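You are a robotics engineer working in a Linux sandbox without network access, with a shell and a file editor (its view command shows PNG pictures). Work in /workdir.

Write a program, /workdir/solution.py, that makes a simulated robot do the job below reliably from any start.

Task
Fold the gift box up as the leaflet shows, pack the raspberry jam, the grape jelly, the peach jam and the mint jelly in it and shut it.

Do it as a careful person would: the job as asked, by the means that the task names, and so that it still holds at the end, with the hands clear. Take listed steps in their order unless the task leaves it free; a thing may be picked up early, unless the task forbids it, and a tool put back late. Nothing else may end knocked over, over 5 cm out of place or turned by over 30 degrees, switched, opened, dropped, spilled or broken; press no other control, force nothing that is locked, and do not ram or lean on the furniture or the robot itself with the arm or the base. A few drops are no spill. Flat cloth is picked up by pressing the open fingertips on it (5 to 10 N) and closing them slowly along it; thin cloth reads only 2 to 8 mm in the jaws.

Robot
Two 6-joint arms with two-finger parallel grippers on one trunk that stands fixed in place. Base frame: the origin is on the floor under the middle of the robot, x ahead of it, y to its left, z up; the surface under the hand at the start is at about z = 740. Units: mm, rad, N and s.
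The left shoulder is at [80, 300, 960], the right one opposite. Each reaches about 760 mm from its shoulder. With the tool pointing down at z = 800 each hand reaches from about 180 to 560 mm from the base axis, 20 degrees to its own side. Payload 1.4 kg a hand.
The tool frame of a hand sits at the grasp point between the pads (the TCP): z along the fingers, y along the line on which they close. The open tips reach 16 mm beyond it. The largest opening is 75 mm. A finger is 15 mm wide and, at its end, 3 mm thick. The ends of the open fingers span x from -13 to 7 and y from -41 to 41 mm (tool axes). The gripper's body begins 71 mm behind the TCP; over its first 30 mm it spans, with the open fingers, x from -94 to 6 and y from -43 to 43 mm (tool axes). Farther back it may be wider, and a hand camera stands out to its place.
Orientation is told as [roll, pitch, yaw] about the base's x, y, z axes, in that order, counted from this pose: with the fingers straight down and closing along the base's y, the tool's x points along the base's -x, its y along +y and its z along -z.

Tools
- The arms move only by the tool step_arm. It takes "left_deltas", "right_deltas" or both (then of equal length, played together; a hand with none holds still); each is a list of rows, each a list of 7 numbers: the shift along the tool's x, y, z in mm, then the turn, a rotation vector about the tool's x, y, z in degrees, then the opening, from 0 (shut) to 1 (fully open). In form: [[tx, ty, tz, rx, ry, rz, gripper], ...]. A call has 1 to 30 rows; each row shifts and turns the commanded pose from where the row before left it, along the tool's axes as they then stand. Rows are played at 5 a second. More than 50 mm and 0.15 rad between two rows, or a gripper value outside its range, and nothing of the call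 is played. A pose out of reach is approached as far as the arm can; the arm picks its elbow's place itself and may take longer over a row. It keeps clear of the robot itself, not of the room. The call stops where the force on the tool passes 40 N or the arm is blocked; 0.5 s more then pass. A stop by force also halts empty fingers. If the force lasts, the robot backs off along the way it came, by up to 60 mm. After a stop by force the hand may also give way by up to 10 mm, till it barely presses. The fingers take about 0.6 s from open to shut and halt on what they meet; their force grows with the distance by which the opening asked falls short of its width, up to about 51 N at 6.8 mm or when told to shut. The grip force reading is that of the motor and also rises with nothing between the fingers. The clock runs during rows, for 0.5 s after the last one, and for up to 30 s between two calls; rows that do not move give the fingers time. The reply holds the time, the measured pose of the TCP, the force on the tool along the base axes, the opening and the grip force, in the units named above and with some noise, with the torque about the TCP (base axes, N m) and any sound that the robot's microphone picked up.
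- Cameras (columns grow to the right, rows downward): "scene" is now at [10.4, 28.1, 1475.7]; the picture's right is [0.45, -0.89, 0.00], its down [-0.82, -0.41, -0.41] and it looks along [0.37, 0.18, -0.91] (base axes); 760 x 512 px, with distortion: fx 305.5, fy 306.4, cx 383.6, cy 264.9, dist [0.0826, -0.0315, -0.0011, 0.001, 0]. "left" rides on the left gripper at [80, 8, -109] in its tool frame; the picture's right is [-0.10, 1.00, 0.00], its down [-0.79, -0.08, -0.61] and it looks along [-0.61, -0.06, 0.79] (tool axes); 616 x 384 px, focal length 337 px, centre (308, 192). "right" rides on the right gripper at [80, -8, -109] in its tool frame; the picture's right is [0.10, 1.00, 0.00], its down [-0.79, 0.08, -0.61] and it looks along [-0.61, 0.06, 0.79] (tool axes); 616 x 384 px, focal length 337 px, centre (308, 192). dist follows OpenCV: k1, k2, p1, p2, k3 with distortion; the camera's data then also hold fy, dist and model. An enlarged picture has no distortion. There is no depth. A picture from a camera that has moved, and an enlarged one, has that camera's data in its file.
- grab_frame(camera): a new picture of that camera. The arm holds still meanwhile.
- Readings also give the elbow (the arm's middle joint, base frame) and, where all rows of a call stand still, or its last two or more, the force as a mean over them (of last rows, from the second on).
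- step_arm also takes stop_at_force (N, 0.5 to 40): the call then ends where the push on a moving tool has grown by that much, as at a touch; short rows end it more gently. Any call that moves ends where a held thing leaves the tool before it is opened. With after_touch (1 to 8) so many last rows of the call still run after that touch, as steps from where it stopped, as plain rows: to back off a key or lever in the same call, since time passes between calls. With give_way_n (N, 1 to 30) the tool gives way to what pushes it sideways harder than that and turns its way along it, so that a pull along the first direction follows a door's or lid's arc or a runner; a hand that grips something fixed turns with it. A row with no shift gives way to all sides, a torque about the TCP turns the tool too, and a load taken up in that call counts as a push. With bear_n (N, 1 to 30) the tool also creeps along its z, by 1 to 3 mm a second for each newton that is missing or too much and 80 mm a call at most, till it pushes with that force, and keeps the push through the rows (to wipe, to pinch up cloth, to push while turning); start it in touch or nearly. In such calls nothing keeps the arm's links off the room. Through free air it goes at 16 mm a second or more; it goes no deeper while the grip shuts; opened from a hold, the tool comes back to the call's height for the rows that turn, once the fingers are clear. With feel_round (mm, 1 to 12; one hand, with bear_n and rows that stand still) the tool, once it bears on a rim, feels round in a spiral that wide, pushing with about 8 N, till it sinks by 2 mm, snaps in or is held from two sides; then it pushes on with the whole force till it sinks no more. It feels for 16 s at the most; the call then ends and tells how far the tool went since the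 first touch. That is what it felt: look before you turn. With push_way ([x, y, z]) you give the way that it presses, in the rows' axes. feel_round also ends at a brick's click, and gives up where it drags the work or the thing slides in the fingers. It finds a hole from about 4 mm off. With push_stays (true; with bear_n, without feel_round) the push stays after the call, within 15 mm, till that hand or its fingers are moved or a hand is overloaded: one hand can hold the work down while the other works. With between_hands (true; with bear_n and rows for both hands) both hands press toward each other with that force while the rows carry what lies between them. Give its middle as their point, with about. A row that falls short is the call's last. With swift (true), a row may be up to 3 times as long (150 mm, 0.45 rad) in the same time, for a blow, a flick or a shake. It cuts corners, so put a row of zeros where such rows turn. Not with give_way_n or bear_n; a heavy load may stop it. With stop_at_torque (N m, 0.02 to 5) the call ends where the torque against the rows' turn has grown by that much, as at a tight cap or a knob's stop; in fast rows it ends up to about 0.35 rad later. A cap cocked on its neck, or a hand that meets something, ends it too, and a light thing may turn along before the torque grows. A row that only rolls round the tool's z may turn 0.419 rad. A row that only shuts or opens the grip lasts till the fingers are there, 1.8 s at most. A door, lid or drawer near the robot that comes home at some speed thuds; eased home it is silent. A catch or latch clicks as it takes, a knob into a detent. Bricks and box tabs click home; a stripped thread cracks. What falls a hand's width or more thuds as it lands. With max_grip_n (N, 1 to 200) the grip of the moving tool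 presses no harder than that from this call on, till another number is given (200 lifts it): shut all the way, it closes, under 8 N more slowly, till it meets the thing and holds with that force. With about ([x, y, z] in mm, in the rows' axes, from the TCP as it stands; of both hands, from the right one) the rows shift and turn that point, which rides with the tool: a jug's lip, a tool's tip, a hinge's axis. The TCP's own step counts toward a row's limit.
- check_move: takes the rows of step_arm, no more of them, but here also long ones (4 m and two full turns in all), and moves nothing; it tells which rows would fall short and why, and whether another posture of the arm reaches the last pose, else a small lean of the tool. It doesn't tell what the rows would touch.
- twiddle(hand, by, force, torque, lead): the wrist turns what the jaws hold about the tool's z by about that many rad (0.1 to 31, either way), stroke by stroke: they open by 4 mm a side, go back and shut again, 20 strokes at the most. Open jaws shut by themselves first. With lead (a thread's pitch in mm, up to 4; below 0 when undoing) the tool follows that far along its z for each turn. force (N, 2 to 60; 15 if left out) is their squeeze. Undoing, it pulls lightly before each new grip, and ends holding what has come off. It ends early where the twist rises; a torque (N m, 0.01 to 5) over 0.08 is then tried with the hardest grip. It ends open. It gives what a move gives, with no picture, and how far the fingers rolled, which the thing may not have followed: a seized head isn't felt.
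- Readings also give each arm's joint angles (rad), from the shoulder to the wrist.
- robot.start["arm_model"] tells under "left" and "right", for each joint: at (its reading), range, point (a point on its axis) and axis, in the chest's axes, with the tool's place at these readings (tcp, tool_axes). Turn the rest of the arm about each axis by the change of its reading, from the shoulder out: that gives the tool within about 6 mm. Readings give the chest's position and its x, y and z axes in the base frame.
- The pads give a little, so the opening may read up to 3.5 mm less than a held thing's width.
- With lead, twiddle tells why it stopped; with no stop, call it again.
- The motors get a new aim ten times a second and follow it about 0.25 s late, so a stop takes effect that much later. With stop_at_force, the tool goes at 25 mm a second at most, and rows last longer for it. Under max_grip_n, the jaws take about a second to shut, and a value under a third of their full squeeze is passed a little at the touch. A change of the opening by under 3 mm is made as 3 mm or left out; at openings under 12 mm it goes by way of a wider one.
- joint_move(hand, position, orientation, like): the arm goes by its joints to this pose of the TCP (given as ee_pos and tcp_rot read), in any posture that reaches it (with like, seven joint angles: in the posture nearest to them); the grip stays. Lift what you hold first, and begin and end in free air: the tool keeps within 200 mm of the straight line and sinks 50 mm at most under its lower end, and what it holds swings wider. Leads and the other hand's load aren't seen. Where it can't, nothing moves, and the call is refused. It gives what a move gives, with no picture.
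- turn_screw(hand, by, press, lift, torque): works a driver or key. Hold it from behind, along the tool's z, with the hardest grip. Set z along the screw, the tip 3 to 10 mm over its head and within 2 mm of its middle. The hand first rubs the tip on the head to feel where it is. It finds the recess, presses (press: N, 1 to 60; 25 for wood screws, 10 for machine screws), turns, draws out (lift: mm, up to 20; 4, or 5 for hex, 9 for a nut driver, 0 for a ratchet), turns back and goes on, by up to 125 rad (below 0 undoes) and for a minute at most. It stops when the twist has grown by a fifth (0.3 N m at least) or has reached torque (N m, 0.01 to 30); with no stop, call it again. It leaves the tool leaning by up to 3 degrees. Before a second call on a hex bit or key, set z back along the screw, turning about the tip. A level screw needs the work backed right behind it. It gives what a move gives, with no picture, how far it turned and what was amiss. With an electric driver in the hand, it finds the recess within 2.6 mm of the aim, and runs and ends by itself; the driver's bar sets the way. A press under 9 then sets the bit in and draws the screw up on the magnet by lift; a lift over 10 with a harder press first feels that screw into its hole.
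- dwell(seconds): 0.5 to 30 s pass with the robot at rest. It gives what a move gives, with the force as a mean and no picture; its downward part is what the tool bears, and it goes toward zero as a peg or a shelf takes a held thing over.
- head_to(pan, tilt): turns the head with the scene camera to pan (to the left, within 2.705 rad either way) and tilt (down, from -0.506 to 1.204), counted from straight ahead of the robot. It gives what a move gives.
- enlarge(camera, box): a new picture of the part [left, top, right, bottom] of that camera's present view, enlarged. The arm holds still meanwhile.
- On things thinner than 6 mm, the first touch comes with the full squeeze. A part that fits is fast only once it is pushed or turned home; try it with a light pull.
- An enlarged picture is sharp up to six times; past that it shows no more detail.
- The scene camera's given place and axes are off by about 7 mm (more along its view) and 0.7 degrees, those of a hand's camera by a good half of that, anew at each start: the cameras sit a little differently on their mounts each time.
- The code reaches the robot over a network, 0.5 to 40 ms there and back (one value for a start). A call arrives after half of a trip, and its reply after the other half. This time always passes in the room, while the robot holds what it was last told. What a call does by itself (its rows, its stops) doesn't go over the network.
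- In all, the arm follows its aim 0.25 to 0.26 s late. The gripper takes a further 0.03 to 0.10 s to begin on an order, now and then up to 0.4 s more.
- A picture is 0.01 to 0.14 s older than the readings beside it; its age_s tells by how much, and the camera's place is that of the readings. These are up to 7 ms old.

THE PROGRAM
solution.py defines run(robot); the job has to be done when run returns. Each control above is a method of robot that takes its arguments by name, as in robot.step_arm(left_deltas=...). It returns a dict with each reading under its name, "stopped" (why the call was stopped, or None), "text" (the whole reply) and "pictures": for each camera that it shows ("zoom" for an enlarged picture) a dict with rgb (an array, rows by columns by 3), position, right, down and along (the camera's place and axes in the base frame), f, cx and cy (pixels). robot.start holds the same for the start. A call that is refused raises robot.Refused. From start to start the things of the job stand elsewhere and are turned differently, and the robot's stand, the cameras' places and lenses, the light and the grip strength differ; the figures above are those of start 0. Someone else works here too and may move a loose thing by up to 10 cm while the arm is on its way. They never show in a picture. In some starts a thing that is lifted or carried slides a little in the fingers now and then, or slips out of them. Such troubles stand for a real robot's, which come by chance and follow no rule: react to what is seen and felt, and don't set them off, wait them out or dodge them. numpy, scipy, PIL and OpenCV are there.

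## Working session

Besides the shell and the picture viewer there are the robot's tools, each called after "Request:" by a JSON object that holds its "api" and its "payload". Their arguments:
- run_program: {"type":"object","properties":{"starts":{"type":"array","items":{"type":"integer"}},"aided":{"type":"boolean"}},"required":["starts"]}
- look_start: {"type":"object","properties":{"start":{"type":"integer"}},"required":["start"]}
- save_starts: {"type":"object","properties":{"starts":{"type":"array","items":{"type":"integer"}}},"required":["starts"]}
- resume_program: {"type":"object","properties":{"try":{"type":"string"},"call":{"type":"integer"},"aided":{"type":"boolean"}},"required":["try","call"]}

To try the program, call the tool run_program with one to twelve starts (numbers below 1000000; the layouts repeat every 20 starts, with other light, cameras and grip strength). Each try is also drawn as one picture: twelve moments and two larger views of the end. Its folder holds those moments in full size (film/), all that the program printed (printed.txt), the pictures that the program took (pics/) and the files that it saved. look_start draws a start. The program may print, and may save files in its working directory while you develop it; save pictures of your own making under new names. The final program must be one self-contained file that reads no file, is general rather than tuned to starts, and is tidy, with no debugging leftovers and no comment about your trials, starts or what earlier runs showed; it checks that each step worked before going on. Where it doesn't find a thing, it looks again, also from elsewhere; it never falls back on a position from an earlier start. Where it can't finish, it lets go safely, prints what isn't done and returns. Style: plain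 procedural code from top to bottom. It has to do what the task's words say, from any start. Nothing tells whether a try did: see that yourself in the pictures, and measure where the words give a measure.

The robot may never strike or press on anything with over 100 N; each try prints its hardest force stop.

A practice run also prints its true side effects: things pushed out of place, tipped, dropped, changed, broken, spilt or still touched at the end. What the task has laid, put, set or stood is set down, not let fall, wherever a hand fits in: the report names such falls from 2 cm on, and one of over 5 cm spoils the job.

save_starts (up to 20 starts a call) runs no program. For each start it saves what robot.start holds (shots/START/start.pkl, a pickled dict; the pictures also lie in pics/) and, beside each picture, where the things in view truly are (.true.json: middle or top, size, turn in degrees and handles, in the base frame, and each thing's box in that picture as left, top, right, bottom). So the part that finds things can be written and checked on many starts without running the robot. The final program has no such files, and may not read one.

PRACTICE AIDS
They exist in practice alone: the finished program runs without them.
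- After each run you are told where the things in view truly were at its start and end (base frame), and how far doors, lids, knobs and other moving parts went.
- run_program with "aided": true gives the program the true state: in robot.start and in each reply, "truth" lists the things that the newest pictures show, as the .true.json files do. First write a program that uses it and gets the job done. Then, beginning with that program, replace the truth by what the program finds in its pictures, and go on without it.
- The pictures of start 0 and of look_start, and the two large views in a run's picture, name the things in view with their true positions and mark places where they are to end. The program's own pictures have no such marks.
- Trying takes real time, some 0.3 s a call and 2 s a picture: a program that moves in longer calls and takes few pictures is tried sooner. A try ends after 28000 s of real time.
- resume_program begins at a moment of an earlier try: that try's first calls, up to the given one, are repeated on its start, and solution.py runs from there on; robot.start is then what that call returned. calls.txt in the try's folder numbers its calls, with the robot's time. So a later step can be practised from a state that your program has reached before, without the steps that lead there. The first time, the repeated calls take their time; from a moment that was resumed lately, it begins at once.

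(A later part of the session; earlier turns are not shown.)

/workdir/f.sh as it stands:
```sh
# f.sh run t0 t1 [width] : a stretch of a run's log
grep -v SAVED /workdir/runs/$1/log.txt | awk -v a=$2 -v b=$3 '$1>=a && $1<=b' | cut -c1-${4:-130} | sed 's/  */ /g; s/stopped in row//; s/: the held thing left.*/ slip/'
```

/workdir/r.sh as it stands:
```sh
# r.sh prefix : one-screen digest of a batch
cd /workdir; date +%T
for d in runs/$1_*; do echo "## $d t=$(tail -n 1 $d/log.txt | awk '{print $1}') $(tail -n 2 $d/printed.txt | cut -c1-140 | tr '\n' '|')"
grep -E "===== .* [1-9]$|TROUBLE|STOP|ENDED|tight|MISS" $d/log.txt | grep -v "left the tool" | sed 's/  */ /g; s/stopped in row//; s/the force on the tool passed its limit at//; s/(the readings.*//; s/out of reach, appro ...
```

Request:
{"api": "run_program", "payload": {"starts": [57,58,59,65,70,73,76,63,67,61], "aided": true}}

```text
start 57: the program ran to its end; ended at 572 s after 401 calls; force stops 0; side effects: gift grape was dropped, not set down; picture: runs/062_start57/film.png
truly, at the start (base frame, mm): gift box middle [283.0, 57.0, 741.0], turned -111.0 degrees; raspberry jam middle [447.0, 472.0, 761.0], turned -40.0 degrees; gift box inside top [286.0, 55.0, 743.0], turned -111.0 degrees; grape jelly middle [342.0, 517.0, 761.0], turned 149.0 degrees; peach jam middle [295.0, -252.0, 761.0], turned 63.0 degrees; mint jelly middle [529.0, -60.0, 761.0], turned -118.0 degrees; gift box left front ear middle [266.0, 211.0, 741.0], turned to -0.0 degrees (shut 90.0, open 0.0); gift box left wall top middle [353.0, 235.0, 741.0], turned to -0.0 degrees (shut 90.0, open 0.0); gift box left inner wall middle [365.0, 268.0, 741.0], turned to -0.0 degrees (shut 90.0, open 0.0); gift box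 left outer wall middle [340.0, 202.0, 741.0], turned to -0.0 degrees (shut 90.0, open 0.0); gift box left back ear middle [400.0, 159.0, 741.0], turned to 0.0 degrees (shut 90.0, open 0.0); gift box right inner wall middle [200.0, -154.0, 741.0], turned to -0.0 degrees (shut 90.0, open 0.0); gift box front wall middle [214.0, 84.0, 741.0], turned to -0.0 degrees (shut 90.0, open 0.0); gift box right lid wing middle [368.0, -122.0, 741.0], turned to 0.0 degrees (shut 90.0, open 0.0); gift box right wall top middle [213.0, -122.0, 741.0], turned to -0.0 degrees (shut 90.0, open 0.0); gift box right back ear middle [300.0, -98.0, 741.0], turned to 0.0 degrees (shut 90.0, open 0.0)
truly, at the end (base frame, mm): gift box middle [399.0, 1.0, 741.0], turned -91.0 degrees; raspberry jam middle [407.0, 75.0, 764.0], turned -41.0 degrees; gift box inside top [403.0, 1.0, 743.0], turned -91.0 degrees; grape jelly middle [315.0, 335.0, 762.0], turned 145.0 degrees; peach jam middle [527.0, -316.0, 761.0], turned 63.0 degrees; mint jelly middle [621.0, -317.0, 761.0], turned -118.0 degrees; gift box left lid wing middle [445.0, 135.0, 845.0], turned to 1.2 degrees (shut 90.0, open 0.0); gift box right lid wing middle [439.0, -135.0, 845.0], turned to 0.0 degrees (shut 90.0, open 0.0); gift box left wall top middle [402.0, 121.0, 806.0], turned to 93.9 degrees (shut 90.0, open 0.0); gift box right wall top middle [396.0, -119.0, 806.0], turned to 94.3 degrees (shut 90.0, open 0.0); gift box left outer wall middle [402.0, 125.0, 774.0], turned to 89.6 degrees (shut 90.0, open 0.0); gift box right outer wall middle [396.0, -122.0, 774.0], turned to 89.6 degrees (shut 90.0, open 0.0); gift box left inner wall middle [402.0, 117.0, 774.0], turned to 85.5 degrees (shut 90.0, open 0.0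); gift box right inner wall middle [396.0, -115.0, 774.0], turned to 85.1 degrees (shut 90.0, open 0.0)
truly, parts that move: gift box left front ear turns from 90 (shut) to 0 (open) degrees: -0 at the start, -0.1 to 146.5 on the way, 89.3 at the end; gift box left wall top turns from 90 (shut) to 0 (open) degrees: -0 at the start, -0.2 to 99.9 on the way, 93.9 at the end; gift box left inner wall turns from 90 (shut) to 0 (open) degrees: -0 at the start, -0 to 102.1 on the way, 85.5 at the end; gift box left outer wall turns from 90 (shut) to 0 (open) degrees: -0 at the start, -0 to 90.4 on the way, 89.6 at the end; gift box left back ear turns from 90 (shut) to 0 (open) degrees: 0 at the start, -5.4 to 145.1 on the way, 89.3 at the end; gift box right inner wall turns from 90 (shut) to 0 (open) degrees: -0 at the start, -0 to 109.9 on the way, 85.1 at the end; gift box front wall turns from 90 (shut) to 0 (open) degrees: -0 at the start, -0 to 122 on the way, 90 at the end; gift box right lid wing turns from 90 (shut) to 0 (open) degrees: 0 at the start, 0 to 0.1 on the way, 0 at the end
Stopped: the left arm can't reach there
Not done: pack the jars; bend the lid's flaps; shut the lid

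start 58: the program ran to its end; ended at 42 s after 37 calls; force stops 0; side effects: none; picture: runs/062_start58/film.png
truly, at the start (base frame, mm): gift box middle [300.0, 162.0, 741.0], turned -91.0 degrees; raspberry jam middle [387.0, 352.0, 761.0], turned -160.0 degrees; gift box inside top [304.0, 162.0, 743.0], turned -91.0 degrees; grape jelly middle [511.0, 353.0, 761.0], turned 175.0 degrees; peach jam middle [490.0, -99.0, 761.0], turned 167.0 degrees; mint jelly middle [365.0, -235.0, 761.0], turned -36.0 degrees; gift box right wall top middle [299.0, -30.0, 741.0], turned to -0.0 degrees (shut 90.0, open 0.0); gift box right outer wall middle [299.0, 6.0, 741.0], turned to -0.0 degrees (shut 90.0, open 0.0); gift box right inner wall middle [298.0, -65.0, 741.0], turned to -0.0 degrees (shut 90.0, open 0.0); gift box right front ear middle [227.0, 25.0, 741.0], turned to -0.0 degrees (shut 90.0, open 0.0); gift box right back ear middle [371.0, 23.0, 741.0], turned to 0.0 degrees (shut 90.0, open 0.0); gift box left outer wall middle [302.0, 318.0, 741.0], turned to -0.0 degrees (shut 90.0, open 0.0); gift box left front ear middle [230.0, 300.0, 741.0], turned to -0.0 degrees (shut 90.0, open 0.0); gift box left back ear middle [374.0, 299.0, 741.0], turned to 0.0 degrees (shut 90.0, open 0.0); gift box left wall top middle [302.0, 354.0, 741.0], turned to -0.0 degrees (shut 90.0, open 0.0); gift box right lid wing middle [444.0, 25.0, 741.0], turned to 0.0 degrees (shut 90.0, open 0.0)
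truly, at the end (base frame, mm): gift box middle [300.0, 162.0, 741.0], turned -91.0 degrees; raspberry jam middle [387.0, 352.0, 761.0], turned -160.0 degrees; gift box inside top [304.0, 162.0, 743.0], turned -91.0 degrees; grape jelly middle [511.0, 353.0, 761.0], turned 175.0 degrees; peach jam middle [490.0, -99.0, 761.0], turned 167.0 degrees; mint jelly middle [365.0, -235.0, 761.0], turned -36.0 degrees; gift box left inner wall middle [303.0, 389.0, 741.0], turned to -0.0 degrees (shut 90.0, open 0.0); gift box left wall top middle [302.0, 354.0, 741.0], turned to -0.0 degrees (shut 90.0, open 0.0); gift box left front ear middle [230.0, 300.0, 741.0], turned to -0.0 degrees (shut 90.0, open 0.0); gift box left outer wall middle [302.0, 318.0, 741.0], turned to -0.0 degrees (shut 90.0, open 0.0); gift box left back ear middle [374.0, 299.0, 741.0], turned to 0.0 degrees (shut 90.0, open 0.0); gift box left lid wing middle [447.0, 295.0, 741.0], turned to 0.0 degrees (shut 90.0, open 0.0); gift box front wall middle [227.0, 163.0, 741.0], turned to -0.0 degrees (shut 90.0, open 0.0); gift box back wall middle [375.0, 161.0, 741.0], turned to -0.0 degrees (shut 90.0, open 0.0); gift box lid middle [447.0, 160.0, 741.0], turned to -0.0 degrees (shut 90.0, open 0.0)
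truly, parts that move: gift box right wall top turns from 90 (shut) to 0 (open) degrees: -0 at the start, -0 to -0 on the way, -0 at the end; gift box right outer wall turns from 90 (shut) to 0 (open) degrees: -0 at the start, -0 to -0 on the way, -0 at the end; gift box right inner wall turns from 90 (shut) to 0 (open) degrees: -0 at the start, -0 to -0 on the way, -0 at the end; gift box right front ear turns from 90 (shut) to 0 (open) degrees: -0 at the start, -0 to -0 on the way, -0 at the end; gift box right back ear turns from 90 (shut) to 0 (open) degrees: 0 at the start, 0 to 0 on the way, 0 at the end; gift box left outer wall turns from 90 (shut) to 0 (open) degrees: -0 at the start, -0 to -0 on the way, -0 at the end; gift box left front ear turns from 90 (shut) to 0 (open) degrees: -0 at the start, -0 to -0 on the way, -0 at the end; gift box left back ear turns from 90 (shut) to 0 (open) degrees: 0 at the start, 0 to 0 on the way, 0 at the end
Stopped: right hand out of reach, approached as far as the arm can: row 1 (row 1: the arm would meet the robot's body; short by 49.0 mm and 0.122 rad)
Not done: make room to work; raise the front and back walls; turn the ears in; roll the side walls over; pack the jars; bend the lid's flaps; shut the lid

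start 59: the program ran to its end; ended at 837 s after 583 calls; force stops 0; side effects: none; picture: runs/062_start59/film.png
truly, at the start (base frame, mm): gift box middle [449.0, -59.0, 741.0], turned -87.0 degrees; raspberry jam middle [428.0, 333.0, 761.0], turned 77.0 degrees; gift box inside top [453.0, -58.0, 743.0], turned -87.0 degrees; grape jelly middle [556.0, 234.0, 761.0], turned 154.0 degrees; peach jam middle [596.0, -252.0, 761.0], turned 83.0 degrees; mint jelly middle [626.0, -343.0, 761.0], turned -156.0 degrees; gift box left front ear middle [370.0, 75.0, 741.0], turned to -0.0 degrees (shut 90.0, open 0.0); gift box left outer wall middle [441.0, 97.0, 741.0], turned to -0.0 degrees (shut 90.0, open 0.0); gift box left wall top middle [439.0, 133.0, 741.0], turned to -0.0 degrees (shut 90.0, open 0.0); gift box left inner wall middle [438.0, 168.0, 741.0], turned to -0.0 degrees (shut 90.0, open 0.0); gift box front wall middle [375.0, -62.0, 741.0], turned to -0.0 degrees (shut 90.0, open 0.0); gift box left back ear middle [514.0, 83.0, 741.0], turned to 0.0 degrees (shut 90.0, open 0.0); gift box back wall middle [523.0, -55.0, 741.0], turned to -0.0 degrees (shut 90.0, open 0.0); gift box left lid wing middle [587.0, 84.0, 741.0], turned to 0.0 degrees (shut 90.0, open 0.0); gift box right front ear middle [384.0, -200.0, 741.0], turned to -0.0 degrees (shut 90.0, open 0.0); gift box right inner wall middle [461.0, -285.0, 741.0], turned to -0.0 degrees (shut 90.0, open 0.0)
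truly, at the end (base frame, mm): gift box middle [393.0, 0.0, 741.0], turned -88.0 degrees; gift box right wall top middle [398.0, -121.0, 807.0], turned to 90.1 degrees (shut 90.0, open 0.0); gift box left wall top middle [388.0, 120.0, 806.0], turned to 91.7 degrees (shut 90.0, open 0.0); gift box right front ear middle [374.0, -121.0, 772.0], turned to 89.3 degrees (shut 90.0, open 0.0); gift box left front ear middle [364.0, 119.0, 772.0], turned to 89.3 degrees (shut 90.0, open 0.0); gift box right outer wall middle [398.0, -124.0, 774.0], turned to 89.6 degrees (shut 90.0, open 0.0); gift box left outer wall middle [388.0, 123.0, 774.0], turned to 89.6 degrees (shut 90.0, open 0.0); gift box right inner wall middle [398.0, -117.0, 775.0], turned to 89.3 degrees (shut 90.0, open 0.0); gift box left inner wall middle [388.0, 116.0, 775.0], turned to 87.6 degrees (shut 90.0, open 0.0); gift box right lid wing middle [400.0, -111.0, 782.0], turned to 93.1 degrees (shut 90.0, open 0.0); gift box left lid wing middle [391.0, 110.0, 782.0], turned to 92.9 degrees (shut 90.0, open 0.0)
truly, parts that move: gift box left front ear turns from 90 (shut) to 0 (open) degrees: -0 at the start, -0.1 to 150.8 on the way, 89.3 at the end; gift box left outer wall turns from 90 (shut) to 0 (open) degrees: -0 at the start, -0 to 90.4 on the way, 89.6 at the end; gift box left wall top turns from 90 (shut) to 0 (open) degrees: -0 at the start, -0.3 to 99.8 on the way, 91.7 at the end; gift box left inner wall turns from 90 (shut) to 0 (open) degrees: -0 at the start, -0 to 110 on the way, 87.6 at the end; gift box front wall turns from 90 (shut) to 0 (open) degrees: -0 at the start, -0 to 129.7 on the way, 89.2 at the end; gift box left back ear turns from 90 (shut) to 0 (open)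 degrees: 0 at the start, -4.2 to 145.3 on the way, 89.3 at the end; gift box back wall turns from 90 (shut) to 0 (open) degrees: -0 at the start, -0 to 137.5 on the way, 91.2 at the end; gift box left lid wing turns from 90 (shut) to 0 (open) degrees: 0 at the start, 0 to 161.3 on the way, 92.9 at the end
The box is folded, packed and shut.

start 65: the program ran to its end; ended at 636 s after 463 calls; force stops 0; side effects: none; picture: runs/062_start65/film.png
truly, at the start (base frame, mm): gift box middle [297.0, -25.0, 741.0], turned -98.0 degrees; raspberry jam middle [268.0, 458.0, 761.0], turned 55.0 degrees; gift box inside top [301.0, -25.0, 743.0], turned -98.0 degrees; grape jelly middle [505.0, 234.0, 761.0], turned -112.0 degrees; peach jam middle [289.0, -346.0, 761.0], turned -87.0 degrees; mint jelly middle [463.0, -201.0, 761.0], turned -110.0 degrees; gift box left inner wall middle [328.0, 200.0, 741.0], turned to -0.0 degrees (shut 90.0, open 0.0); gift box left wall top middle [323.0, 166.0, 741.0], turned to -0.0 degrees (shut 90.0, open 0.0); gift box right outer wall middle [276.0, -179.0, 741.0], turned to -0.0 degrees (shut 90.0, open 0.0); gift box right back ear middle [350.0, -171.0, 741.0], turned to 0.0 degrees (shut 90.0, open 0.0); gift box left outer wall middle [319.0, 130.0, 741.0], turned to -0.0 degrees (shut 90.0, open 0.0); gift box right wall top middle [271.0, -215.0, 741.0], turned to -0.0 degrees (shut 90.0, open 0.0); gift box right front ear middle [207.0, -151.0, 741.0], turned to -0.0 degrees (shut 90.0, open 0.0); gift box left back ear middle [388.0, 102.0, 741.0], turned to 0.0 degrees (shut 90.0, open 0.0); gift box back wall middle [371.0, -35.0, 741.0], turned to -0.0 degrees (shut 90.0, open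 0.0); gift box left front ear middle [245.0, 122.0, 741.0], turned to -0.0 degrees (shut 90.0, open 0.0)
truly, at the end (base frame, mm): gift box middle [400.0, 11.0, 741.0], turned -90.0 degrees; raspberry jam middle [390.0, 86.0, 772.0], turned 62.0 degrees; gift box inside top [404.0, 11.0, 743.0], turned -90.0 degrees; grape jelly middle [489.0, 457.0, 761.0], turned -112.0 degrees; peach jam middle [364.0, -444.0, 761.0], turned -87.0 degrees; mint jelly middle [534.0, -315.0, 761.0], turned -108.0 degrees; gift box left lid wing middle [445.0, 146.0, 845.0], turned to 1.2 degrees (shut 90.0, open 0.0); gift box left wall top middle [401.0, 132.0, 806.0], turned to 94.0 degrees (shut 90.0, open 0.0); gift box left outer wall middle [401.0, 135.0, 774.0], turned to 89.6 degrees (shut 90.0, open 0.0); gift box left inner wall middle [401.0, 128.0, 774.0], turned to 85.4 degrees (shut 90.0, open 0.0); gift box right lid wing middle [443.0, -124.0, 845.0], turned to 1.3 degrees (shut 90.0, open 0.0); gift box right wall top middle [399.0, -109.0, 806.0], turned to 92.8 degrees (shut 90.0, open 0.0); gift box right outer wall middle [399.0, -112.0, 774.0], turned to 89.6 degrees (shut 90.0, open 0.0); gift box right inner wall middle [399.0, -105.0, 775.0], turned to 86.6 degrees (shut 90.0, open 0.0)
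truly, parts that move: gift box left inner wall turns from 90 (shut) to 0 (open) degrees: -0 at the start, -0 to 111.6 on the way, 85.4 at the end; gift box left wall top turns from 90 (shut) to 0 (open) degrees: -0 at the start, -0.2 to 99.8 on the way, 94 at the end; gift box right outer wall turns from 90 (shut) to 0 (open) degrees: -0 at the start, -0.2 to 90.4 on the way, 89.6 at the end; gift box right back ear turns from 90 (shut) to 0 (open) degrees: 0 at the start, -1.1 to 141.2 on the way, 89.3 at the end; gift box left outer wall turns from 90 (shut) to 0 (open) degrees: -0 at the start, -0 to 90.4 on the way, 89.6 at the end; gift box right wall top turns from 90 (shut) to 0 (open) degrees: -0 at the start, -0 to 99.5 on the way, 92.8 at the end; gift box right front ear turns from 90 (shut) to 0 (open) degrees: -0 at the start, -0 to 144.2 on the way, 89.3 at the end; gift box left back ear turns from 90 (shut) to 0 (open) degrees: 0 at the start, -4.1 to 148.6 on the way, 89.3 at the end
Stopped: the left arm can't reach there
Not done: pack the jars; bend the lid's flaps; shut the lid

start 70: the program ran to its end; ended at 859 s after 614 calls; force stops 0; side effects: none; picture: runs/062_start70/film.png
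truly, at the start (base frame, mm): gift box middle [286.0, 0.0, 741.0], turned -86.0 degrees; raspberry jam middle [462.0, 243.0, 761.0], turned -42.0 degrees; gift box inside top [290.0, 0.0, 743.0], turned -86.0 degrees; grape jelly middle [546.0, 226.0, 761.0], turned 122.0 degrees; peach jam middle [538.0, -306.0, 761.0], turned -60.0 degrees; mint jelly middle [379.0, -373.0, 761.0], turned -130.0 degrees; gift box right wall top middle [299.0, -192.0, 741.0], turned to -0.0 degrees (shut 90.0, open 0.0); gift box left back ear middle [348.0, 142.0, 741.0], turned to 0.0 degrees (shut 90.0, open 0.0); gift box right inner wall middle [301.0, -226.0, 741.0], turned to -0.0 degrees (shut 90.0, open 0.0); gift box right back ear middle [367.0, -133.0, 741.0], turned to 0.0 degrees (shut 90.0, open 0.0); gift box right outer wall middle [297.0, -156.0, 741.0], turned to -0.0 degrees (shut 90.0, open 0.0); gift box left outer wall middle [275.0, 155.0, 741.0], turned to -0.0 degrees (shut 90.0, open 0.0); gift box back wall middle [360.0, 5.0, 741.0], turned to -0.0 degrees (shut 90.0, open 0.0); gift box left lid wing middle [421.0, 144.0, 741.0], turned to 0.0 degrees (shut 90.0, open 0.0); gift box right lid wing middle [440.0, -125.0, 741.0], turned to 0.0 degrees (shut 90.0, open 0.0); gift box left wall top middle [273.0, 191.0, 741.0], turned to -0.0 degrees (shut 90.0, open 0.0)
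truly, at the end (base frame, mm): gift box middle [394.0, 6.0, 741.0], turned -89.0 degrees; gift box left wall top middle [393.0, 126.0, 807.0], turned to 90.4 degrees (shut 90.0, open 0.0); gift box left front ear middle [369.0, 126.0, 772.0], turned to 89.3 degrees (shut 90.0, open 0.0); gift box right wall top middle [395.0, -114.0, 806.0], turned to 91.3 degrees (shut 90.0, open 0.0); gift box left outer wall middle [393.0, 129.0, 774.0], turned to 89.6 degrees (shut 90.0, open 0.0); gift box right front ear middle [371.0, -114.0, 772.0], turned to 89.3 degrees (shut 90.0, open 0.0); gift box left inner wall middle [393.0, 122.0, 775.0], turned to 89.0 degrees (shut 90.0, open 0.0); gift box right outer wall middle [395.0, -118.0, 774.0], turned to 89.6 degrees (shut 90.0, open 0.0); gift box left lid wing middle [396.0, 117.0, 782.0], turned to 92.5 degrees (shut 90.0, open 0.0); gift box right inner wall middle [395.0, -110.0, 775.0], turned to 88.0 degrees (shut 90.0, open 0.0); gift box right lid wing middle [398.0, -105.0, 782.0], turned to 92.3 degrees (shut 90.0, open 0.0)
truly, parts that move: gift box right wall top turns from 90 (shut) to 0 (open) degrees: -0 at the start, -0 to 100.1 on the way, 91.3 at the end; gift box left back ear turns from 90 (shut) to 0 (open) degrees: 0 at the start, -3.6 to 144.9 on the way, 89.3 at the end; gift box right inner wall turns from 90 (shut) to 0 (open) degrees: -0 at the start, -0 to 109.9 on the way, 88 at the end; gift box right back ear turns from 90 (shut) to 0 (open) degrees: 0 at the start, -1.2 to 144.3 on the way, 89.3 at the end; gift box right outer wall turns from 90 (shut) to 0 (open) degrees: -0 at the start, -0.4 to 90.4 on the way, 89.6 at the end; gift box left outer wall turns from 90 (shut) to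 0 (open) degrees: -0 at the start, -0.1 to 90.4 on the way, 89.6 at the end; gift box back wall turns from 90 (shut) to 0 (open) degrees: -0 at the start, -0 to 137 on the way, 91.2 at the end; gift box left lid wing turns from 90 (shut) to 0 (open) degrees: 0 at the start, 0 to 161.6 on the way, 92.5 at the end
The box is folded, packed and shut.

start 73: the program ran to its end; ended at 360 s after 256 calls; force stops 0; side effects: none; picture: runs/062_start73/film.png
truly, at the start (base frame, mm): gift box middle [396.0, 92.0, 741.0], turned -115.0 degrees; raspberry jam middle [596.0, 317.0, 761.0], turned -133.0 degrees; gift box inside top [400.0, 90.0, 743.0], turned -115.0 degrees; grape jelly middle [375.0, 348.0, 761.0], turned 108.0 degrees; peach jam middle [558.0, -246.0, 761.0], turned -161.0 degrees; mint jelly middle [532.0, -163.0, 761.0], turned -124.0 degrees; gift box right wall top middle [315.0, -82.0, 741.0], turned to -0.0 degrees (shut 90.0, open 0.0); gift box right inner wall middle [300.0, -113.0, 741.0], turned to -0.0 degrees (shut 90.0, open 0.0); gift box right outer wall middle [330.0, -49.0, 741.0], turned to -0.0 degrees (shut 90.0, open 0.0); gift box right back ear middle [403.0, -63.0, 741.0], turned to 0.0 degrees (shut 90.0, open 0.0); gift box right front ear middle [272.0, -2.0, 741.0], turned to -0.0 degrees (shut 90.0, open 0.0); gift box left front ear middle [389.0, 247.0, 741.0], turned to -0.0 degrees (shut 90.0, open 0.0); gift box front wall middle [329.0, 123.0, 741.0], turned to -0.0 degrees (shut 90.0, open 0.0); gift box right lid wing middle [470.0, -92.0, 741.0], turned to 0.0 degrees (shut 90.0, open 0.0); gift box left outer wall middle [462.0, 233.0, 741.0], turned to -0.0 degrees (shut 90.0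, open 0.0); gift box left wall top middle [477.0, 266.0, 741.0], turned to -0.0 degrees (shut 90.0, open 0.0)
truly, at the end (base frame, mm): gift box middle [319.0, -4.0, 742.0], turned -90.0 degrees; raspberry jam middle [596.0, 317.0, 761.0], turned -133.0 degrees; gift box inside top [323.0, -4.0, 743.0], turned -90.0 degrees; grape jelly middle [448.0, 437.0, 761.0], turned 108.0 degrees; peach jam middle [534.0, -327.0, 761.0], turned -161.0 degrees; mint jelly middle [621.0, -338.0, 761.0], turned -124.0 degrees; gift box left inner wall middle [319.0, 223.0, 742.0], turned to -0.0 degrees (shut 90.0, open 0.0); gift box right inner wall middle [320.0, -231.0, 742.0], turned to -0.0 degrees (shut 90.0, open 0.0); gift box left wall top middle [319.0, 188.0, 742.0], turned to 0.0 degrees (shut 90.0, open 0.0); gift box right wall top middle [320.0, -196.0, 742.0], turned to 0.2 degrees (shut 90.0, open 0.0); gift box left front ear middle [263.0, 133.0, 768.0], turned to 0.0 degrees (shut 90.0, open 0.0); gift box right front ear middle [263.0, -142.0, 768.0], turned to 0.0 degrees (shut 90.0, open 0.0); gift box left outer wall middle [319.0, 152.0, 742.0], turned to 0.0 degrees (shut 90.0, open 0.0); gift box right outer wall middle [320.0, -160.0, 742.0], turned to 0.0 degrees (shut 90.0, open 0.0); gift box left back ear middle [391.0, 134.0, 742.0], turned to 0.0 degrees (shut 90.0, open 0.0); gift box right back ear middle [392.0, -142.0, 742.0], turned to 0.0 degrees (shut 90.0, open 0.0)
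truly, parts that move: gift box right wall top turns from 90 (shut) to 0 (open) degrees: -0 at the start, -0 to 0.2 on the way, 0.2 at the end; gift box right inner wall turns from 90 (shut) to 0 (open) degrees: -0 at the start, -0 to -0 on the way, -0 at the end; gift box right outer wall turns from 90 (shut) to 0 (open) degrees: -0 at the start, -0 to 0.1 on the way, 0 at the end; gift box right back ear turns from 90 (shut) to 0 (open) degrees: 0 at the start, 0 to 0 on the way, 0 at the end; gift box right front ear turns from 90 (shut) to 0 (open) degrees: -0 at the start, -0 to -0 on the way, 0 at the end; gift box left front ear turns from 90 (shut) to 0 (open) degrees: -0 at the start, -0 to -0 on the way, 0 at the end; gift box front wall turns from 90 (shut) to 0 (open) degrees: -0 at the start, -0 to 105.9 on the way, 61.6 at the end; gift box right lid wing turns from 90 (shut) to 0 (open) degrees: 0 at the start, 0 to 0 on the way, 0 at the end
Stopped: couldn't raise the front wall
Not done: raise the front and back walls; turn the ears in; roll the side walls over; pack the jars; bend the lid's flaps; shut the lid

start 76: the program ran to its end; ended at 847 s after 575 calls; force stops 0; side effects: none; picture: runs/062_start76/film.png
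truly, at the start (base frame, mm): gift box middle [453.0, 206.0, 741.0], turned -115.0 degrees; gift box inside top [457.0, 204.0, 743.0], turned -115.0 degrees; grape jelly middle [531.0, 527.0, 761.0], turned -154.0 degrees; peach jam middle [518.0, -124.0, 761.0], turned 162.0 degrees; mint jelly middle [434.0, -214.0, 761.0], turned -114.0 degrees; gift box front wall middle [387.0, 237.0, 741.0], turned to -0.0 degrees (shut 90.0, open 0.0); gift box right front ear middle [329.0, 112.0, 741.0], turned to -0.0 degrees (shut 90.0, open 0.0); gift box left front ear middle [447.0, 361.0, 741.0], turned to -0.0 degrees (shut 90.0, open 0.0); gift box right outer wall middle [386.0, 65.0, 741.0], turned to -0.0 degrees (shut 90.0, open 0.0); gift box left outer wall middle [520.0, 347.0, 741.0], turned to -0.0 degrees (shut 90.0, open 0.0); gift box right wall top middle [371.0, 32.0, 741.0], turned to -0.0 degrees (shut 90.0, open 0.0); gift box back wall middle [520.0, 174.0, 741.0], turned to -0.0 degrees (shut 90.0, open 0.0); gift box right inner wall middle [356.0, 1.0, 741.0], turned to -0.0 degrees (shut 90.0, open 0.0); gift box right back ear middle [459.0, 50.0, 741.0], turned to 0.0 degrees (shut 90.0, open 0.0); gift box left back ear middle [578.0, 299.0, 741.0], turned to 0.0 degrees (shut 90.0, open 0.0); gift box left inner wall middle [551.0, 411.0, 741.0], turned to -0.0 degrees (shut 90.0, open 0.0)
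truly, at the end (base frame, mm): gift box middle [400.0, -1.0, 741.0], turned -88.0 degrees; gift box left wall top middle [397.0, 119.0, 806.0], turned to 90.8 degrees (shut 90.0, open 0.0); gift box right wall top middle [404.0, -121.0, 806.0], turned to 91.3 degrees (shut 90.0, open 0.0); gift box left front ear middle [373.0, 118.0, 772.0], turned to 89.3 degrees (shut 90.0, open 0.0); gift box right front ear middle [380.0, -122.0, 772.0], turned to 89.3 degrees (shut 90.0, open 0.0); gift box left outer wall middle [397.0, 122.0, 774.0], turned to 89.6 degrees (shut 90.0, open 0.0); gift box right outer wall middle [404.0, -125.0, 774.0], turned to 89.6 degrees (shut 90.0, open 0.0); gift box left inner wall middle [397.0, 115.0, 775.0], turned to 88.5 degrees (shut 90.0, open 0.0); gift box left lid wing middle [400.0, 109.0, 782.0], turned to 93.7 degrees (shut 90.0, open 0.0); gift box right inner wall middle [404.0, -118.0, 775.0], turned to 88.0 degrees (shut 90.0, open 0.0); gift box right lid wing middle [406.0, -112.0, 782.0], turned to 92.7 degrees (shut 90.0, open 0.0)
truly, parts that move: gift box front wall turns from 90 (shut) to 0 (open) degrees: -0 at the start, -0 to 129.3 on the way, 89.2 at the end; gift box right front ear turns from 90 (shut) to 0 (open) degrees: -0 at the start, -0 to 146.5 on the way, 89.3 at the end; gift box left front ear turns from 90 (shut) to 0 (open) degrees: -0 at the start, -0 to 150.5 on the way, 89.3 at the end; gift box right outer wall turns from 90 (shut) to 0 (open) degrees: -0 at the start, -0.3 to 90.4 on the way, 89.6 at the end; gift box left outer wall turns from 90 (shut) to 0 (open) degrees: -0 at the start, -0 to 90.4 on the way, 89.6 at the end; gift box right wall top turns from 90 (shut) to 0 (open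) degrees: -0 at the start, -0.2 to 100 on the way, 91.3 at the end; gift box back wall turns from 90 (shut) to 0 (open) degrees: -0 at the start, -0 to 137.8 on the way, 91.2 at the end; gift box right inner wall turns from 90 (shut) to 0 (open) degrees: -0 at the start, -0 to 108.4 on the way, 88 at the end
The box is folded, packed and shut.

start 63: the program ran to its end; ended at 785 s after 553 calls; force stops 0; side effects: none; picture: runs/062_start63/film.png
truly, at the start (base frame, mm): gift box middle [373.0, -78.0, 741.0], turned -110.0 degrees; raspberry jam middle [591.0, 128.0, 761.0], turned -79.0 degrees; gift box inside top [377.0, -79.0, 743.0], turned -110.0 degrees; grape jelly middle [482.0, 219.0, 761.0], turned 138.0 degrees; peach jam middle [539.0, -353.0, 761.0], turned 23.0 degrees; mint jelly middle [360.0, -374.0, 761.0], turned 57.0 degrees; gift box left front ear middle [352.0, 76.0, 741.0], turned to -0.0 degrees (shut 90.0, open 0.0); gift box left outer wall middle [426.0, 69.0, 741.0], turned to -0.0 degrees (shut 90.0, open 0.0); gift box left wall top middle [439.0, 102.0, 741.0], turned to -0.0 degrees (shut 90.0, open 0.0); gift box left inner wall middle [451.0, 135.0, 741.0], turned to -0.0 degrees (shut 90.0, open 0.0); gift box front wall middle [304.0, -53.0, 741.0], turned to -0.0 degrees (shut 90.0, open 0.0); gift box right outer wall middle [320.0, -224.0, 741.0], turned to -0.0 degrees (shut 90.0, open 0.0); gift box right wall top middle [307.0, -258.0, 741.0], turned to -0.0 degrees (shut 90.0, open 0.0); gift box right inner wall middle [295.0, -291.0, 741.0], turned to -0.0 degrees (shut 90.0, open 0.0); gift box left back ear middle [488.0, 27.0, 741.0], turned to 0.0 degrees (shut 90.0, open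 0.0); gift box right front ear middle [258.0, -183.0, 741.0], turned to -0.0 degrees (shut 90.0, open 0.0)
truly, at the end (base frame, mm): gift box middle [388.0, 6.0, 741.0], turned -88.0 degrees; gift box left wall top middle [384.0, 126.0, 806.0], turned to 91.1 degrees (shut 90.0, open 0.0); gift box right wall top middle [392.0, -114.0, 806.0], turned to 94.1 degrees (shut 90.0, open 0.0); gift box left front ear middle [360.0, 125.0, 772.0], turned to 89.3 degrees (shut 90.0, open 0.0); gift box right front ear middle [368.0, -115.0, 772.0], turned to 89.3 degrees (shut 90.0, open 0.0); gift box left outer wall middle [384.0, 130.0, 774.0], turned to 89.6 degrees (shut 90.0, open 0.0); gift box left inner wall middle [384.0, 122.0, 775.0], turned to 88.3 degrees (shut 90.0, open 0.0); gift box right outer wall middle [392.0, -117.0, 774.0], turned to 89.6 degrees (shut 90.0, open 0.0); gift box left lid wing middle [387.0, 117.0, 782.0], turned to 92.4 degrees (shut 90.0, open 0.0); gift box right inner wall middle [392.0, -110.0, 774.0], turned to 85.2 degrees (shut 90.0, open 0.0); gift box right lid wing middle [395.0, -104.0, 782.0], turned to 93.8 degrees (shut 90.0, open 0.0)
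truly, parts that move: gift box left front ear turns from 90 (shut) to 0 (open) degrees: -0 at the start, -0.5 to 147.4 on the way, 89.3 at the end; gift box left outer wall turns from 90 (shut) to 0 (open) degrees: -0 at the start, -0 to 90.4 on the way, 89.6 at the end; gift box left wall top turns from 90 (shut) to 0 (open) degrees: -0 at the start, -0.2 to 99.9 on the way, 91.1 at the end; gift box left inner wall turns from 90 (shut) to 0 (open) degrees: -0 at the start, -0 to 110.2 on the way, 88.3 at the end; gift box front wall turns from 90 (shut) to 0 (open) degrees: -0 at the start, -0 to 124.1 on the way, 89.2 at the end; gift box right outer wall turns from 90 (shut) to 0 (open) degrees: -0 at the start, -0 to 90.4 on the way, 89.6 at the end; gift box right wall top turns from 90 (shut) to 0 (open) degrees: -0 at the start, -0 to 100 on the way, 94.1 at the end; gift box right inner wall turns from 90 (shut) to 0 (open) degrees: -0 at the start, -0 to 110 on the way, 85.2 at the end
The box is folded, packed and shut.

start 67: the program ran to its end; ended at 861 s after 617 calls; force stops 0; side effects: none; picture: runs/062_start67/film.png
truly, at the start (base frame, mm): gift box middle [282.0, 65.0, 741.0], turned -102.0 degrees; raspberry jam middle [348.0, 387.0, 761.0], turned 171.0 degrees; gift box inside top [286.0, 64.0, 743.0], turned -102.0 degrees; grape jelly middle [305.0, 500.0, 761.0], turned 26.0 degrees; peach jam middle [377.0, -333.0, 761.0], turned 11.0 degrees; mint jelly middle [436.0, -209.0, 761.0], turned -59.0 degrees; gift box left outer wall middle [314.0, 217.0, 741.0], turned to -0.0 degrees (shut 90.0, open 0.0); gift box right outer wall middle [251.0, -88.0, 741.0], turned to -0.0 degrees (shut 90.0,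 open 0.0); gift box left wall top middle [321.0, 252.0, 741.0], turned to -0.0 degrees (shut 90.0, open 0.0); gift box right back ear middle [325.0, -85.0, 741.0], turned to 0.0 degrees (shut 90.0, open 0.0); gift box left back ear middle [381.0, 185.0, 741.0], turned to 0.0 degrees (shut 90.0, open 0.0); gift box left inner wall middle [328.0, 287.0, 741.0], turned to -0.0 degrees (shut 90.0, open 0.0); gift box right wall top middle [243.0, -123.0, 741.0], turned to -0.0 degrees (shut 90.0, open 0.0); gift box right front ear middle [184.0, -56.0, 741.0], turned to -0.0 degrees (shut 90.0, open 0.0); gift box left front ear middle [239.0, 214.0, 741.0], turned to -0.0 degrees (shut 90.0, open 0.0); gift box right inner wall middle [236.0, -158.0, 741.0], turned to -0.0 degrees (shut 90.0, open 0.0)
truly, at the end (base frame, mm): gift box middle [402.0, 7.0, 741.0], turned -90.0 degrees; gift box left wall top middle [401.0, 128.0, 806.0], turned to 92.3 degrees (shut 90.0, open 0.0); gift box left front ear middle [377.0, 127.0, 772.0], turned to 89.3 degrees (shut 90.0, open 0.0); gift box left outer wall middle [401.0, 131.0, 774.0], turned to 89.6 degrees (shut 90.0, open 0.0); gift box left inner wall middle [401.0, 124.0, 775.0], turned to 87.1 degrees (shut 90.0, open 0.0); gift box left lid wing middle [404.0, 119.0, 782.0], turned to 91.9 degrees (shut 90.0, open 0.0); gift box right wall top middle [402.0, -113.0, 806.0], turned to 92.3 degrees (shut 90.0, open 0.0); gift box right front ear middle [378.0, -113.0, 772.0], turned to 89.3 degrees (shut 90.0, open 0.0); gift box right outer wall middle [402.0, -116.0, 774.0], turned to 89.6 degrees (shut 90.0, open 0.0); gift box right inner wall middle [402.0, -109.0, 775.0], turned to 87.1 degrees (shut 90.0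, open 0.0); gift box right lid wing middle [405.0, -103.0, 782.0], turned to 94.1 degrees (shut 90.0, open 0.0)
truly, parts that move: gift box left outer wall turns from 90 (shut) to 0 (open) degrees: -0 at the start, -0 to 90.4 on the way, 89.6 at the end; gift box right outer wall turns from 90 (shut) to 0 (open) degrees: -0 at the start, -0 to 90.4 on the way, 89.6 at the end; gift box left wall top turns from 90 (shut) to 0 (open) degrees: -0 at the start, -0.2 to 99.8 on the way, 92.3 at the end; gift box right back ear turns from 90 (shut) to 0 (open) degrees: 0 at the start, -1.1 to 140.5 on the way, 89.3 at the end; gift box left back ear turns from 90 (shut) to 0 (open) degrees: 0 at the start, -16.6 to 145.1 on the way, 89.3 at the end; gift box left inner wall turns from 90 (shut) to 0 (open) degrees: -0 at the start, -0 to 110.8 on the way, 87.1 at the end; gift box right wall top turns from 90 (shut) to 0 (open) degrees: -0 at the start, -0 to 99.9 on the way, 92.3 at the end; gift box right front ear turns from 90 (shut) to 0 (open) degrees: -0 at the start, -0 to 145.1 on the way, 89.3 at the end
The box is folded, packed and shut.

start 61: the program ran to its end; ended at 810 s after 569 calls; force stops 0; side effects: none; picture: runs/062_start61/film.png
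truly, at the start (base frame, mm): gift box middle [386.0, -7.0, 741.0], turned -81.0 degrees; raspberry jam middle [233.0, 171.0, 761.0], turned -6.0 degrees; gift box inside top [390.0, -6.0, 743.0], turned -81.0 degrees; grape jelly middle [494.0, 248.0, 761.0], turned -177.0 degrees; peach jam middle [329.0, -286.0, 761.0], turned -62.0 degrees; mint jelly middle [290.0, -199.0, 761.0], turned -125.0 degrees; gift box left wall top middle [358.0, 183.0, 741.0], turned to -0.0 degrees (shut 90.0, open 0.0); gift box left outer wall middle [363.0, 147.0, 741.0], turned to -0.0 degrees (shut 90.0, open 0.0); gift box left inner wall middle [352.0, 217.0, 741.0], turned to -0.0 degrees (shut 90.0, open 0.0); gift box right front ear middle [335.0, -154.0, 741.0], turned to -0.0 degrees (shut 90.0, open 0.0); gift box left front ear middle [294.0, 118.0, 741.0], turned to -0.0 degrees (shut 90.0, open 0.0); gift box left back ear middle [437.0, 140.0, 741.0], turned to 0.0 degrees (shut 90.0, open 0.0); gift box front wall middle [313.0, -18.0, 741.0], turned to -0.0 degrees (shut 90.0, open 0.0); gift box right outer wall middle [409.0, -161.0, 741.0], turned to -0.0 degrees (shut 90.0, open 0.0); gift box right wall top middle [415.0, -197.0, 741.0], turned to -0.0 degrees (shut 90.0, open 0.0); gift box left lid wing middle [509.0, 148.0, 741.0], turned to 0.0 degrees (shut 90.0, open 0.0)
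truly, at the end (base frame, mm): gift box middle [398.0, 13.0, 741.0], turned -90.0 degrees; gift box left wall top middle [397.0, 133.0, 806.0], turned to 90.9 degrees (shut 90.0, open 0.0); gift box left front ear middle [373.0, 133.0, 772.0], turned to 89.3 degrees (shut 90.0, open 0.0); gift box left outer wall middle [397.0, 136.0, 774.0], turned to 89.6 degrees (shut 90.0, open 0.0); gift box left inner wall middle [397.0, 129.0, 775.0], turned to 88.5 degrees (shut 90.0, open 0.0); gift box left lid wing middle [400.0, 123.0, 782.0], turned to 93.2 degrees (shut 90.0, open 0.0); gift box right wall top middle [399.0, -107.0, 807.0], turned to 90.3 degrees (shut 90.0, open 0.0); gift box right front ear middle [375.0, -108.0, 772.0], turned to 89.3 degrees (shut 90.0, open 0.0); gift box right outer wall middle [399.0, -111.0, 774.0], turned to 89.6 degrees (shut 90.0, open 0.0); gift box right inner wall middle [399.0, -104.0, 775.0], turned to 89.1 degrees (shut 90.0, open 0.0); gift box right lid wing middle [402.0, -98.0, 782.0], turned to 92.3 degrees (shut 90.0, open 0.0)
truly, parts that move: gift box left wall top turns from 90 (shut) to 0 (open) degrees: -0 at the start, -0.3 to 99.8 on the way, 90.9 at the end; gift box left outer wall turns from 90 (shut) to 0 (open) degrees: -0 at the start, -0 to 90.4 on the way, 89.6 at the end; gift box left inner wall turns from 90 (shut) to 0 (open) degrees: -0 at the start, -0 to 111 on the way, 88.5 at the end; gift box right front ear turns from 90 (shut) to 0 (open) degrees: -0 at the start, -1.3 to 141.8 on the way, 89.3 at the end; gift box left front ear turns from 90 (shut) to 0 (open) degrees: -0 at the start, -1.4 to 147.8 on the way, 89.3 at the end; gift box left back ear turns from 90 (shut) to 0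 (open) degrees: 0 at the start, -4.7 to 145.7 on the way, 89.3 at the end; gift box front wall turns from 90 (shut) to 0 (open) degrees: -0 at the start, -0 to 133 on the way, 89.2 at the end; gift box right outer wall turns from 90 (shut) to 0 (open) degrees: -0 at the start, -0 to 90.4 on the way, 89.6 at the end
The box is folded, packed and shut.
```

```bash
cd /workdir && sh r.sh 062 120 10; sh f.sh 062_start57 545 575 140; echo; sh f.sh 062_start65 595 640 140; echo; sh f.sh 062_start58 0 50 170
```

```text
23:44:41
## runs/062_start57 t=571.9 Stopped: the left arm can't reach there|Not done: pack the jars; bend the lid's flaps; shut the lid|
 163.6 again: raise the front wall 1
 571.9 tight way left 1304.7 6
 571.9 tight way right 617.0 5
 571.9 MISS left
## runs/062_start58 t=36.0 Stopped: right hand out of reach, approached as far as the arm can: row 1 (row 1: the arm would meet the robot's body; short by 49.0 mm and |Not done: make room to work; raise the front and back walls; turn the ears in; roll the side walls over; pack the jars; bend the lid's flaps|
 33.9 STOP right hand : row 4 (row 4: the arm would meet the robot's body; short by 19.0 mm and 0.052 rad)
## runs/062_start59 t=837.1 The box is folded, packed and shut.|
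 194.4 again: raise the front wall 1
 478.8 again: lock the right side wall 1
## runs/062_start61 t=810.4 The box is folded, packed and shut.|
 211.7 again: raise the front wall 1
## runs/062_start63 t=784.6 The box is folded, packed and shut.|
 180.0 again: raise the front wall 1
## runs/062_start65 t=635.8 Stopped: the left arm can't reach there|Not done: pack the jars; bend the lid's flaps; shut the lid|
 101.4 again: slide the blank into reach 1
 197.1 again: raise the front wall 1
 605.8 TROUBLE the raspberry jam isn't where it was
 611.4 again: pack the raspberry jam 1
 635.8 tight way right 731.5 5
 635.8 MISS left
## runs/062_start67 t=860.6 The box is folded, packed and shut.|
 32.7 STOP right hand : row 11 (row 11: the arm would meet the robot's body; short by 4.0 mm and 0.052 rad)
 99.3 again: slide the blank into reach 1
 192.8 again: raise the front wall 1
 434.7 again: turn the left ears in 1
## runs/062_start70 t=858.8 The box is folded, packed and shut.|
 14.2 STOP left hand : row 9 (row 9: the arm would meet the robot's body; short by 8.0 mm and 0.07 rad)
 191.1 again: raise the front wall 1
## runs/062_start73 t=359.7 Stopped: couldn't raise the front wall|Not done: raise the front and back walls; turn the ears in; roll the side walls over; pack the jars; bend the lid's flaps; shut the lid|
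 180.9 again: raise the front wall 1
## runs/062_start76 t=846.9 The box is folded, packed and shut.|
 104.0 again: slide the blank into reach 1
 213.0 again: raise the front wall 1
 662.8 again: pack the peach jam 1
 549.8 set l 11,76,31 e 1,-1,-1 F 1,0,0 g42 
 555.4 LOOK 393,2,-1 true 399,1,-1 lid=-1 LT=83(94) LI=97(86) RT=83(94) RI=97(85) front=90 back=90
 555.4 packed {'r': '6,74'}
 555.4 jars {'p': '520,-314', 'm': '615,-315', 'g': '334,519'}
 555.4 ===== pack the grape jelly 0
 557.9 sight g 334,519 335,520
 559.1 sight g 335,520 335,520
 563.0 jar l -65,513,27 e -1,0,0 F 0,0,0 g42 
 566.4 STOP  7 (left hand) slip
 566.4 TROUBLE  7 (left hand) slip
 571.9 LOOK 393,2,-1 true 399,1,-1 lid=-1 LT=83(94) LI=97(86) RT=83(94) RI=97(85) front=90 back=90
 571.9 packed {'r': '6,75'}
 571.9 tight way left 1304.7 6
 571.9 tight way right 617.0 5
 571.9 MISS left 12.3 [-0.5 -0.1 1.6 1.5 1.6 -0.9]
 571.9 MISS left 52.5 [-0.5 -0. 1.4 1.5 1.6 -0.9]

 600.7 LOOK 418,10,1 true 403,11,0 back=89 LT=83(94) LI=97(85) RT=83(93) front=90
 600.7 jars {'p': '383,-446', 'm': '552,-315', 'r': '279,457', 'g': '500,458'}
 600.7 ===== pack the raspberry jam 0
 604.9 sight r 279,457 262,470
 605.8 sight r 262,470 None
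 605.8 TROUBLE the raspberry jam isn't where it was
 611.4 LOOK 418,10,0 true 403,11,0 lid=-2 LT=83(94) LI=97(85) RT=83(93) front=90 back=90
 611.4 packed {}
 611.4 jars {'p': '383,-446', 'm': '552,-315', 'r': '211,506', 'g': '500,458'}
 611.4 ===== pack the raspberry jam 1
 614.1 sight r 211,506 212,510
 615.2 sight r 212,510 213,509
 619.4 jar l -186,499,27 e -13,0,0 F 0,0,0 g40 
 628.5 set l 17,74,31 e -5,1,-1 F -1,0,3 g40 lid=-3 BOX 398,10,0 
 635.8 LOOK 415,11,0 true 400,11,0 lid=-3 LT=83(94) LI=97(85) RT=83(93) front=90 back=90
 635.8 packed {}
 635.8 tight way right 731.5 5
 635.8 MISS left 9.3 [-0.6 -0.2 1.6 1.5 1.6 -1. ]
 635.8 MISS left 53.3 [-0.6 -0.1 1.5 1.5 1.6 -1. ]

 4.0 blank [299.6 174. ] -1.1 0.8 775
 5.2 leaflet [[592.6092248551255, -195.20000000000002], [609.4345384387547, 239.79999999999998]]
 5.2 jars {'m': '361,-224', 'p': '487,-88', 'r': '387,363', 'g': '512,364'}
 6.9 left view 518 misses 3.0 3.0 True
 9.4 left view 408 misses 1.3 1.3 True
 11.3 left view 499 misses 0.9 1.6 True
 13.8 left view 297 misses 1.1 1.6 True
 16.9 left view 523 misses 1.4 2.2 True
 22.3 right view 518 misses 1.1 1.1 True
 24.7 right view 479 misses 1.0 1.0 True
 26.7 right view 619 misses 0.6 1.3 True
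 29.2 right view 344 misses 1.0 1.8 True
 32.3 right view 569 misses 1.7 1.9 True
 33.9 STOP right hand out of reach, approached as far as the arm can: row 4 (row 4: the arm would meet the robot's body; short by 19.0 mm and 0.052 rad)
 34.6 STOP right hand out of reach, approached as far as the arm can: row 1 (row 1: the arm would meet the robot's body; short by 46.0 mm and 0.122 rad)
 35.3 STOP right hand out of reach, approached as far as the arm can: row 1 (row 1: the arm would meet the robot's body; short by 48.0 mm and 0.122 rad)
 36.0 STOP right hand out of reach, approached as far as the arm can: row 1 (row 1: the arm would meet the robot's body; short by 49.0 mm and 0.122 rad)
```

```bash
cd /workdir && grep -E "=====|LOOK|over l|STOP|TROUB" runs/062_start73/log.txt | tail -n 42 | cut -c1-120 | sed 's/  */ /g; s/stopped in row//; s/: the held thing left.*/ slip/' | head -36
```

```text
 38.5 ===== stand the jars aside 0
 85.5 ===== slide the blank into reach 0
 160.6 ===== raise the front wall 0
 180.9 LOOK 329,7,1 true 336,-1,1 front=1
 180.9 ===== raise the front wall 1
 202.1 LOOK 330,7,1 true 337,-2,1 front=0
 202.1 ===== raise the front wall 2
 223.2 LOOK 329,7,1 true 336,-2,1 front=-1
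 223.2 ===== raise the front wall 3
 245.9 LOOK 327,7,1 true 334,-2,1 front=-0
 245.9 ===== raise the front wall 4
 268.2 LOOK 323,6,1 true 330,-2,1 front=-2
 268.2 ===== raise the front wall 5
 291.1 LOOK 322,6,1 true 329,-3,0 front=0
 291.1 ===== raise the front wall 6
 315.2 LOOK 318,6,1 true 325,-3,1 front=-0
 315.2 ===== raise the front wall 7
 337.8 LOOK 314,5,0 true 321,-4,0 front=0
 337.8 ===== raise the front wall 8
 359.7 LOOK 313,4,0 true 319,-4,0 front=0
```

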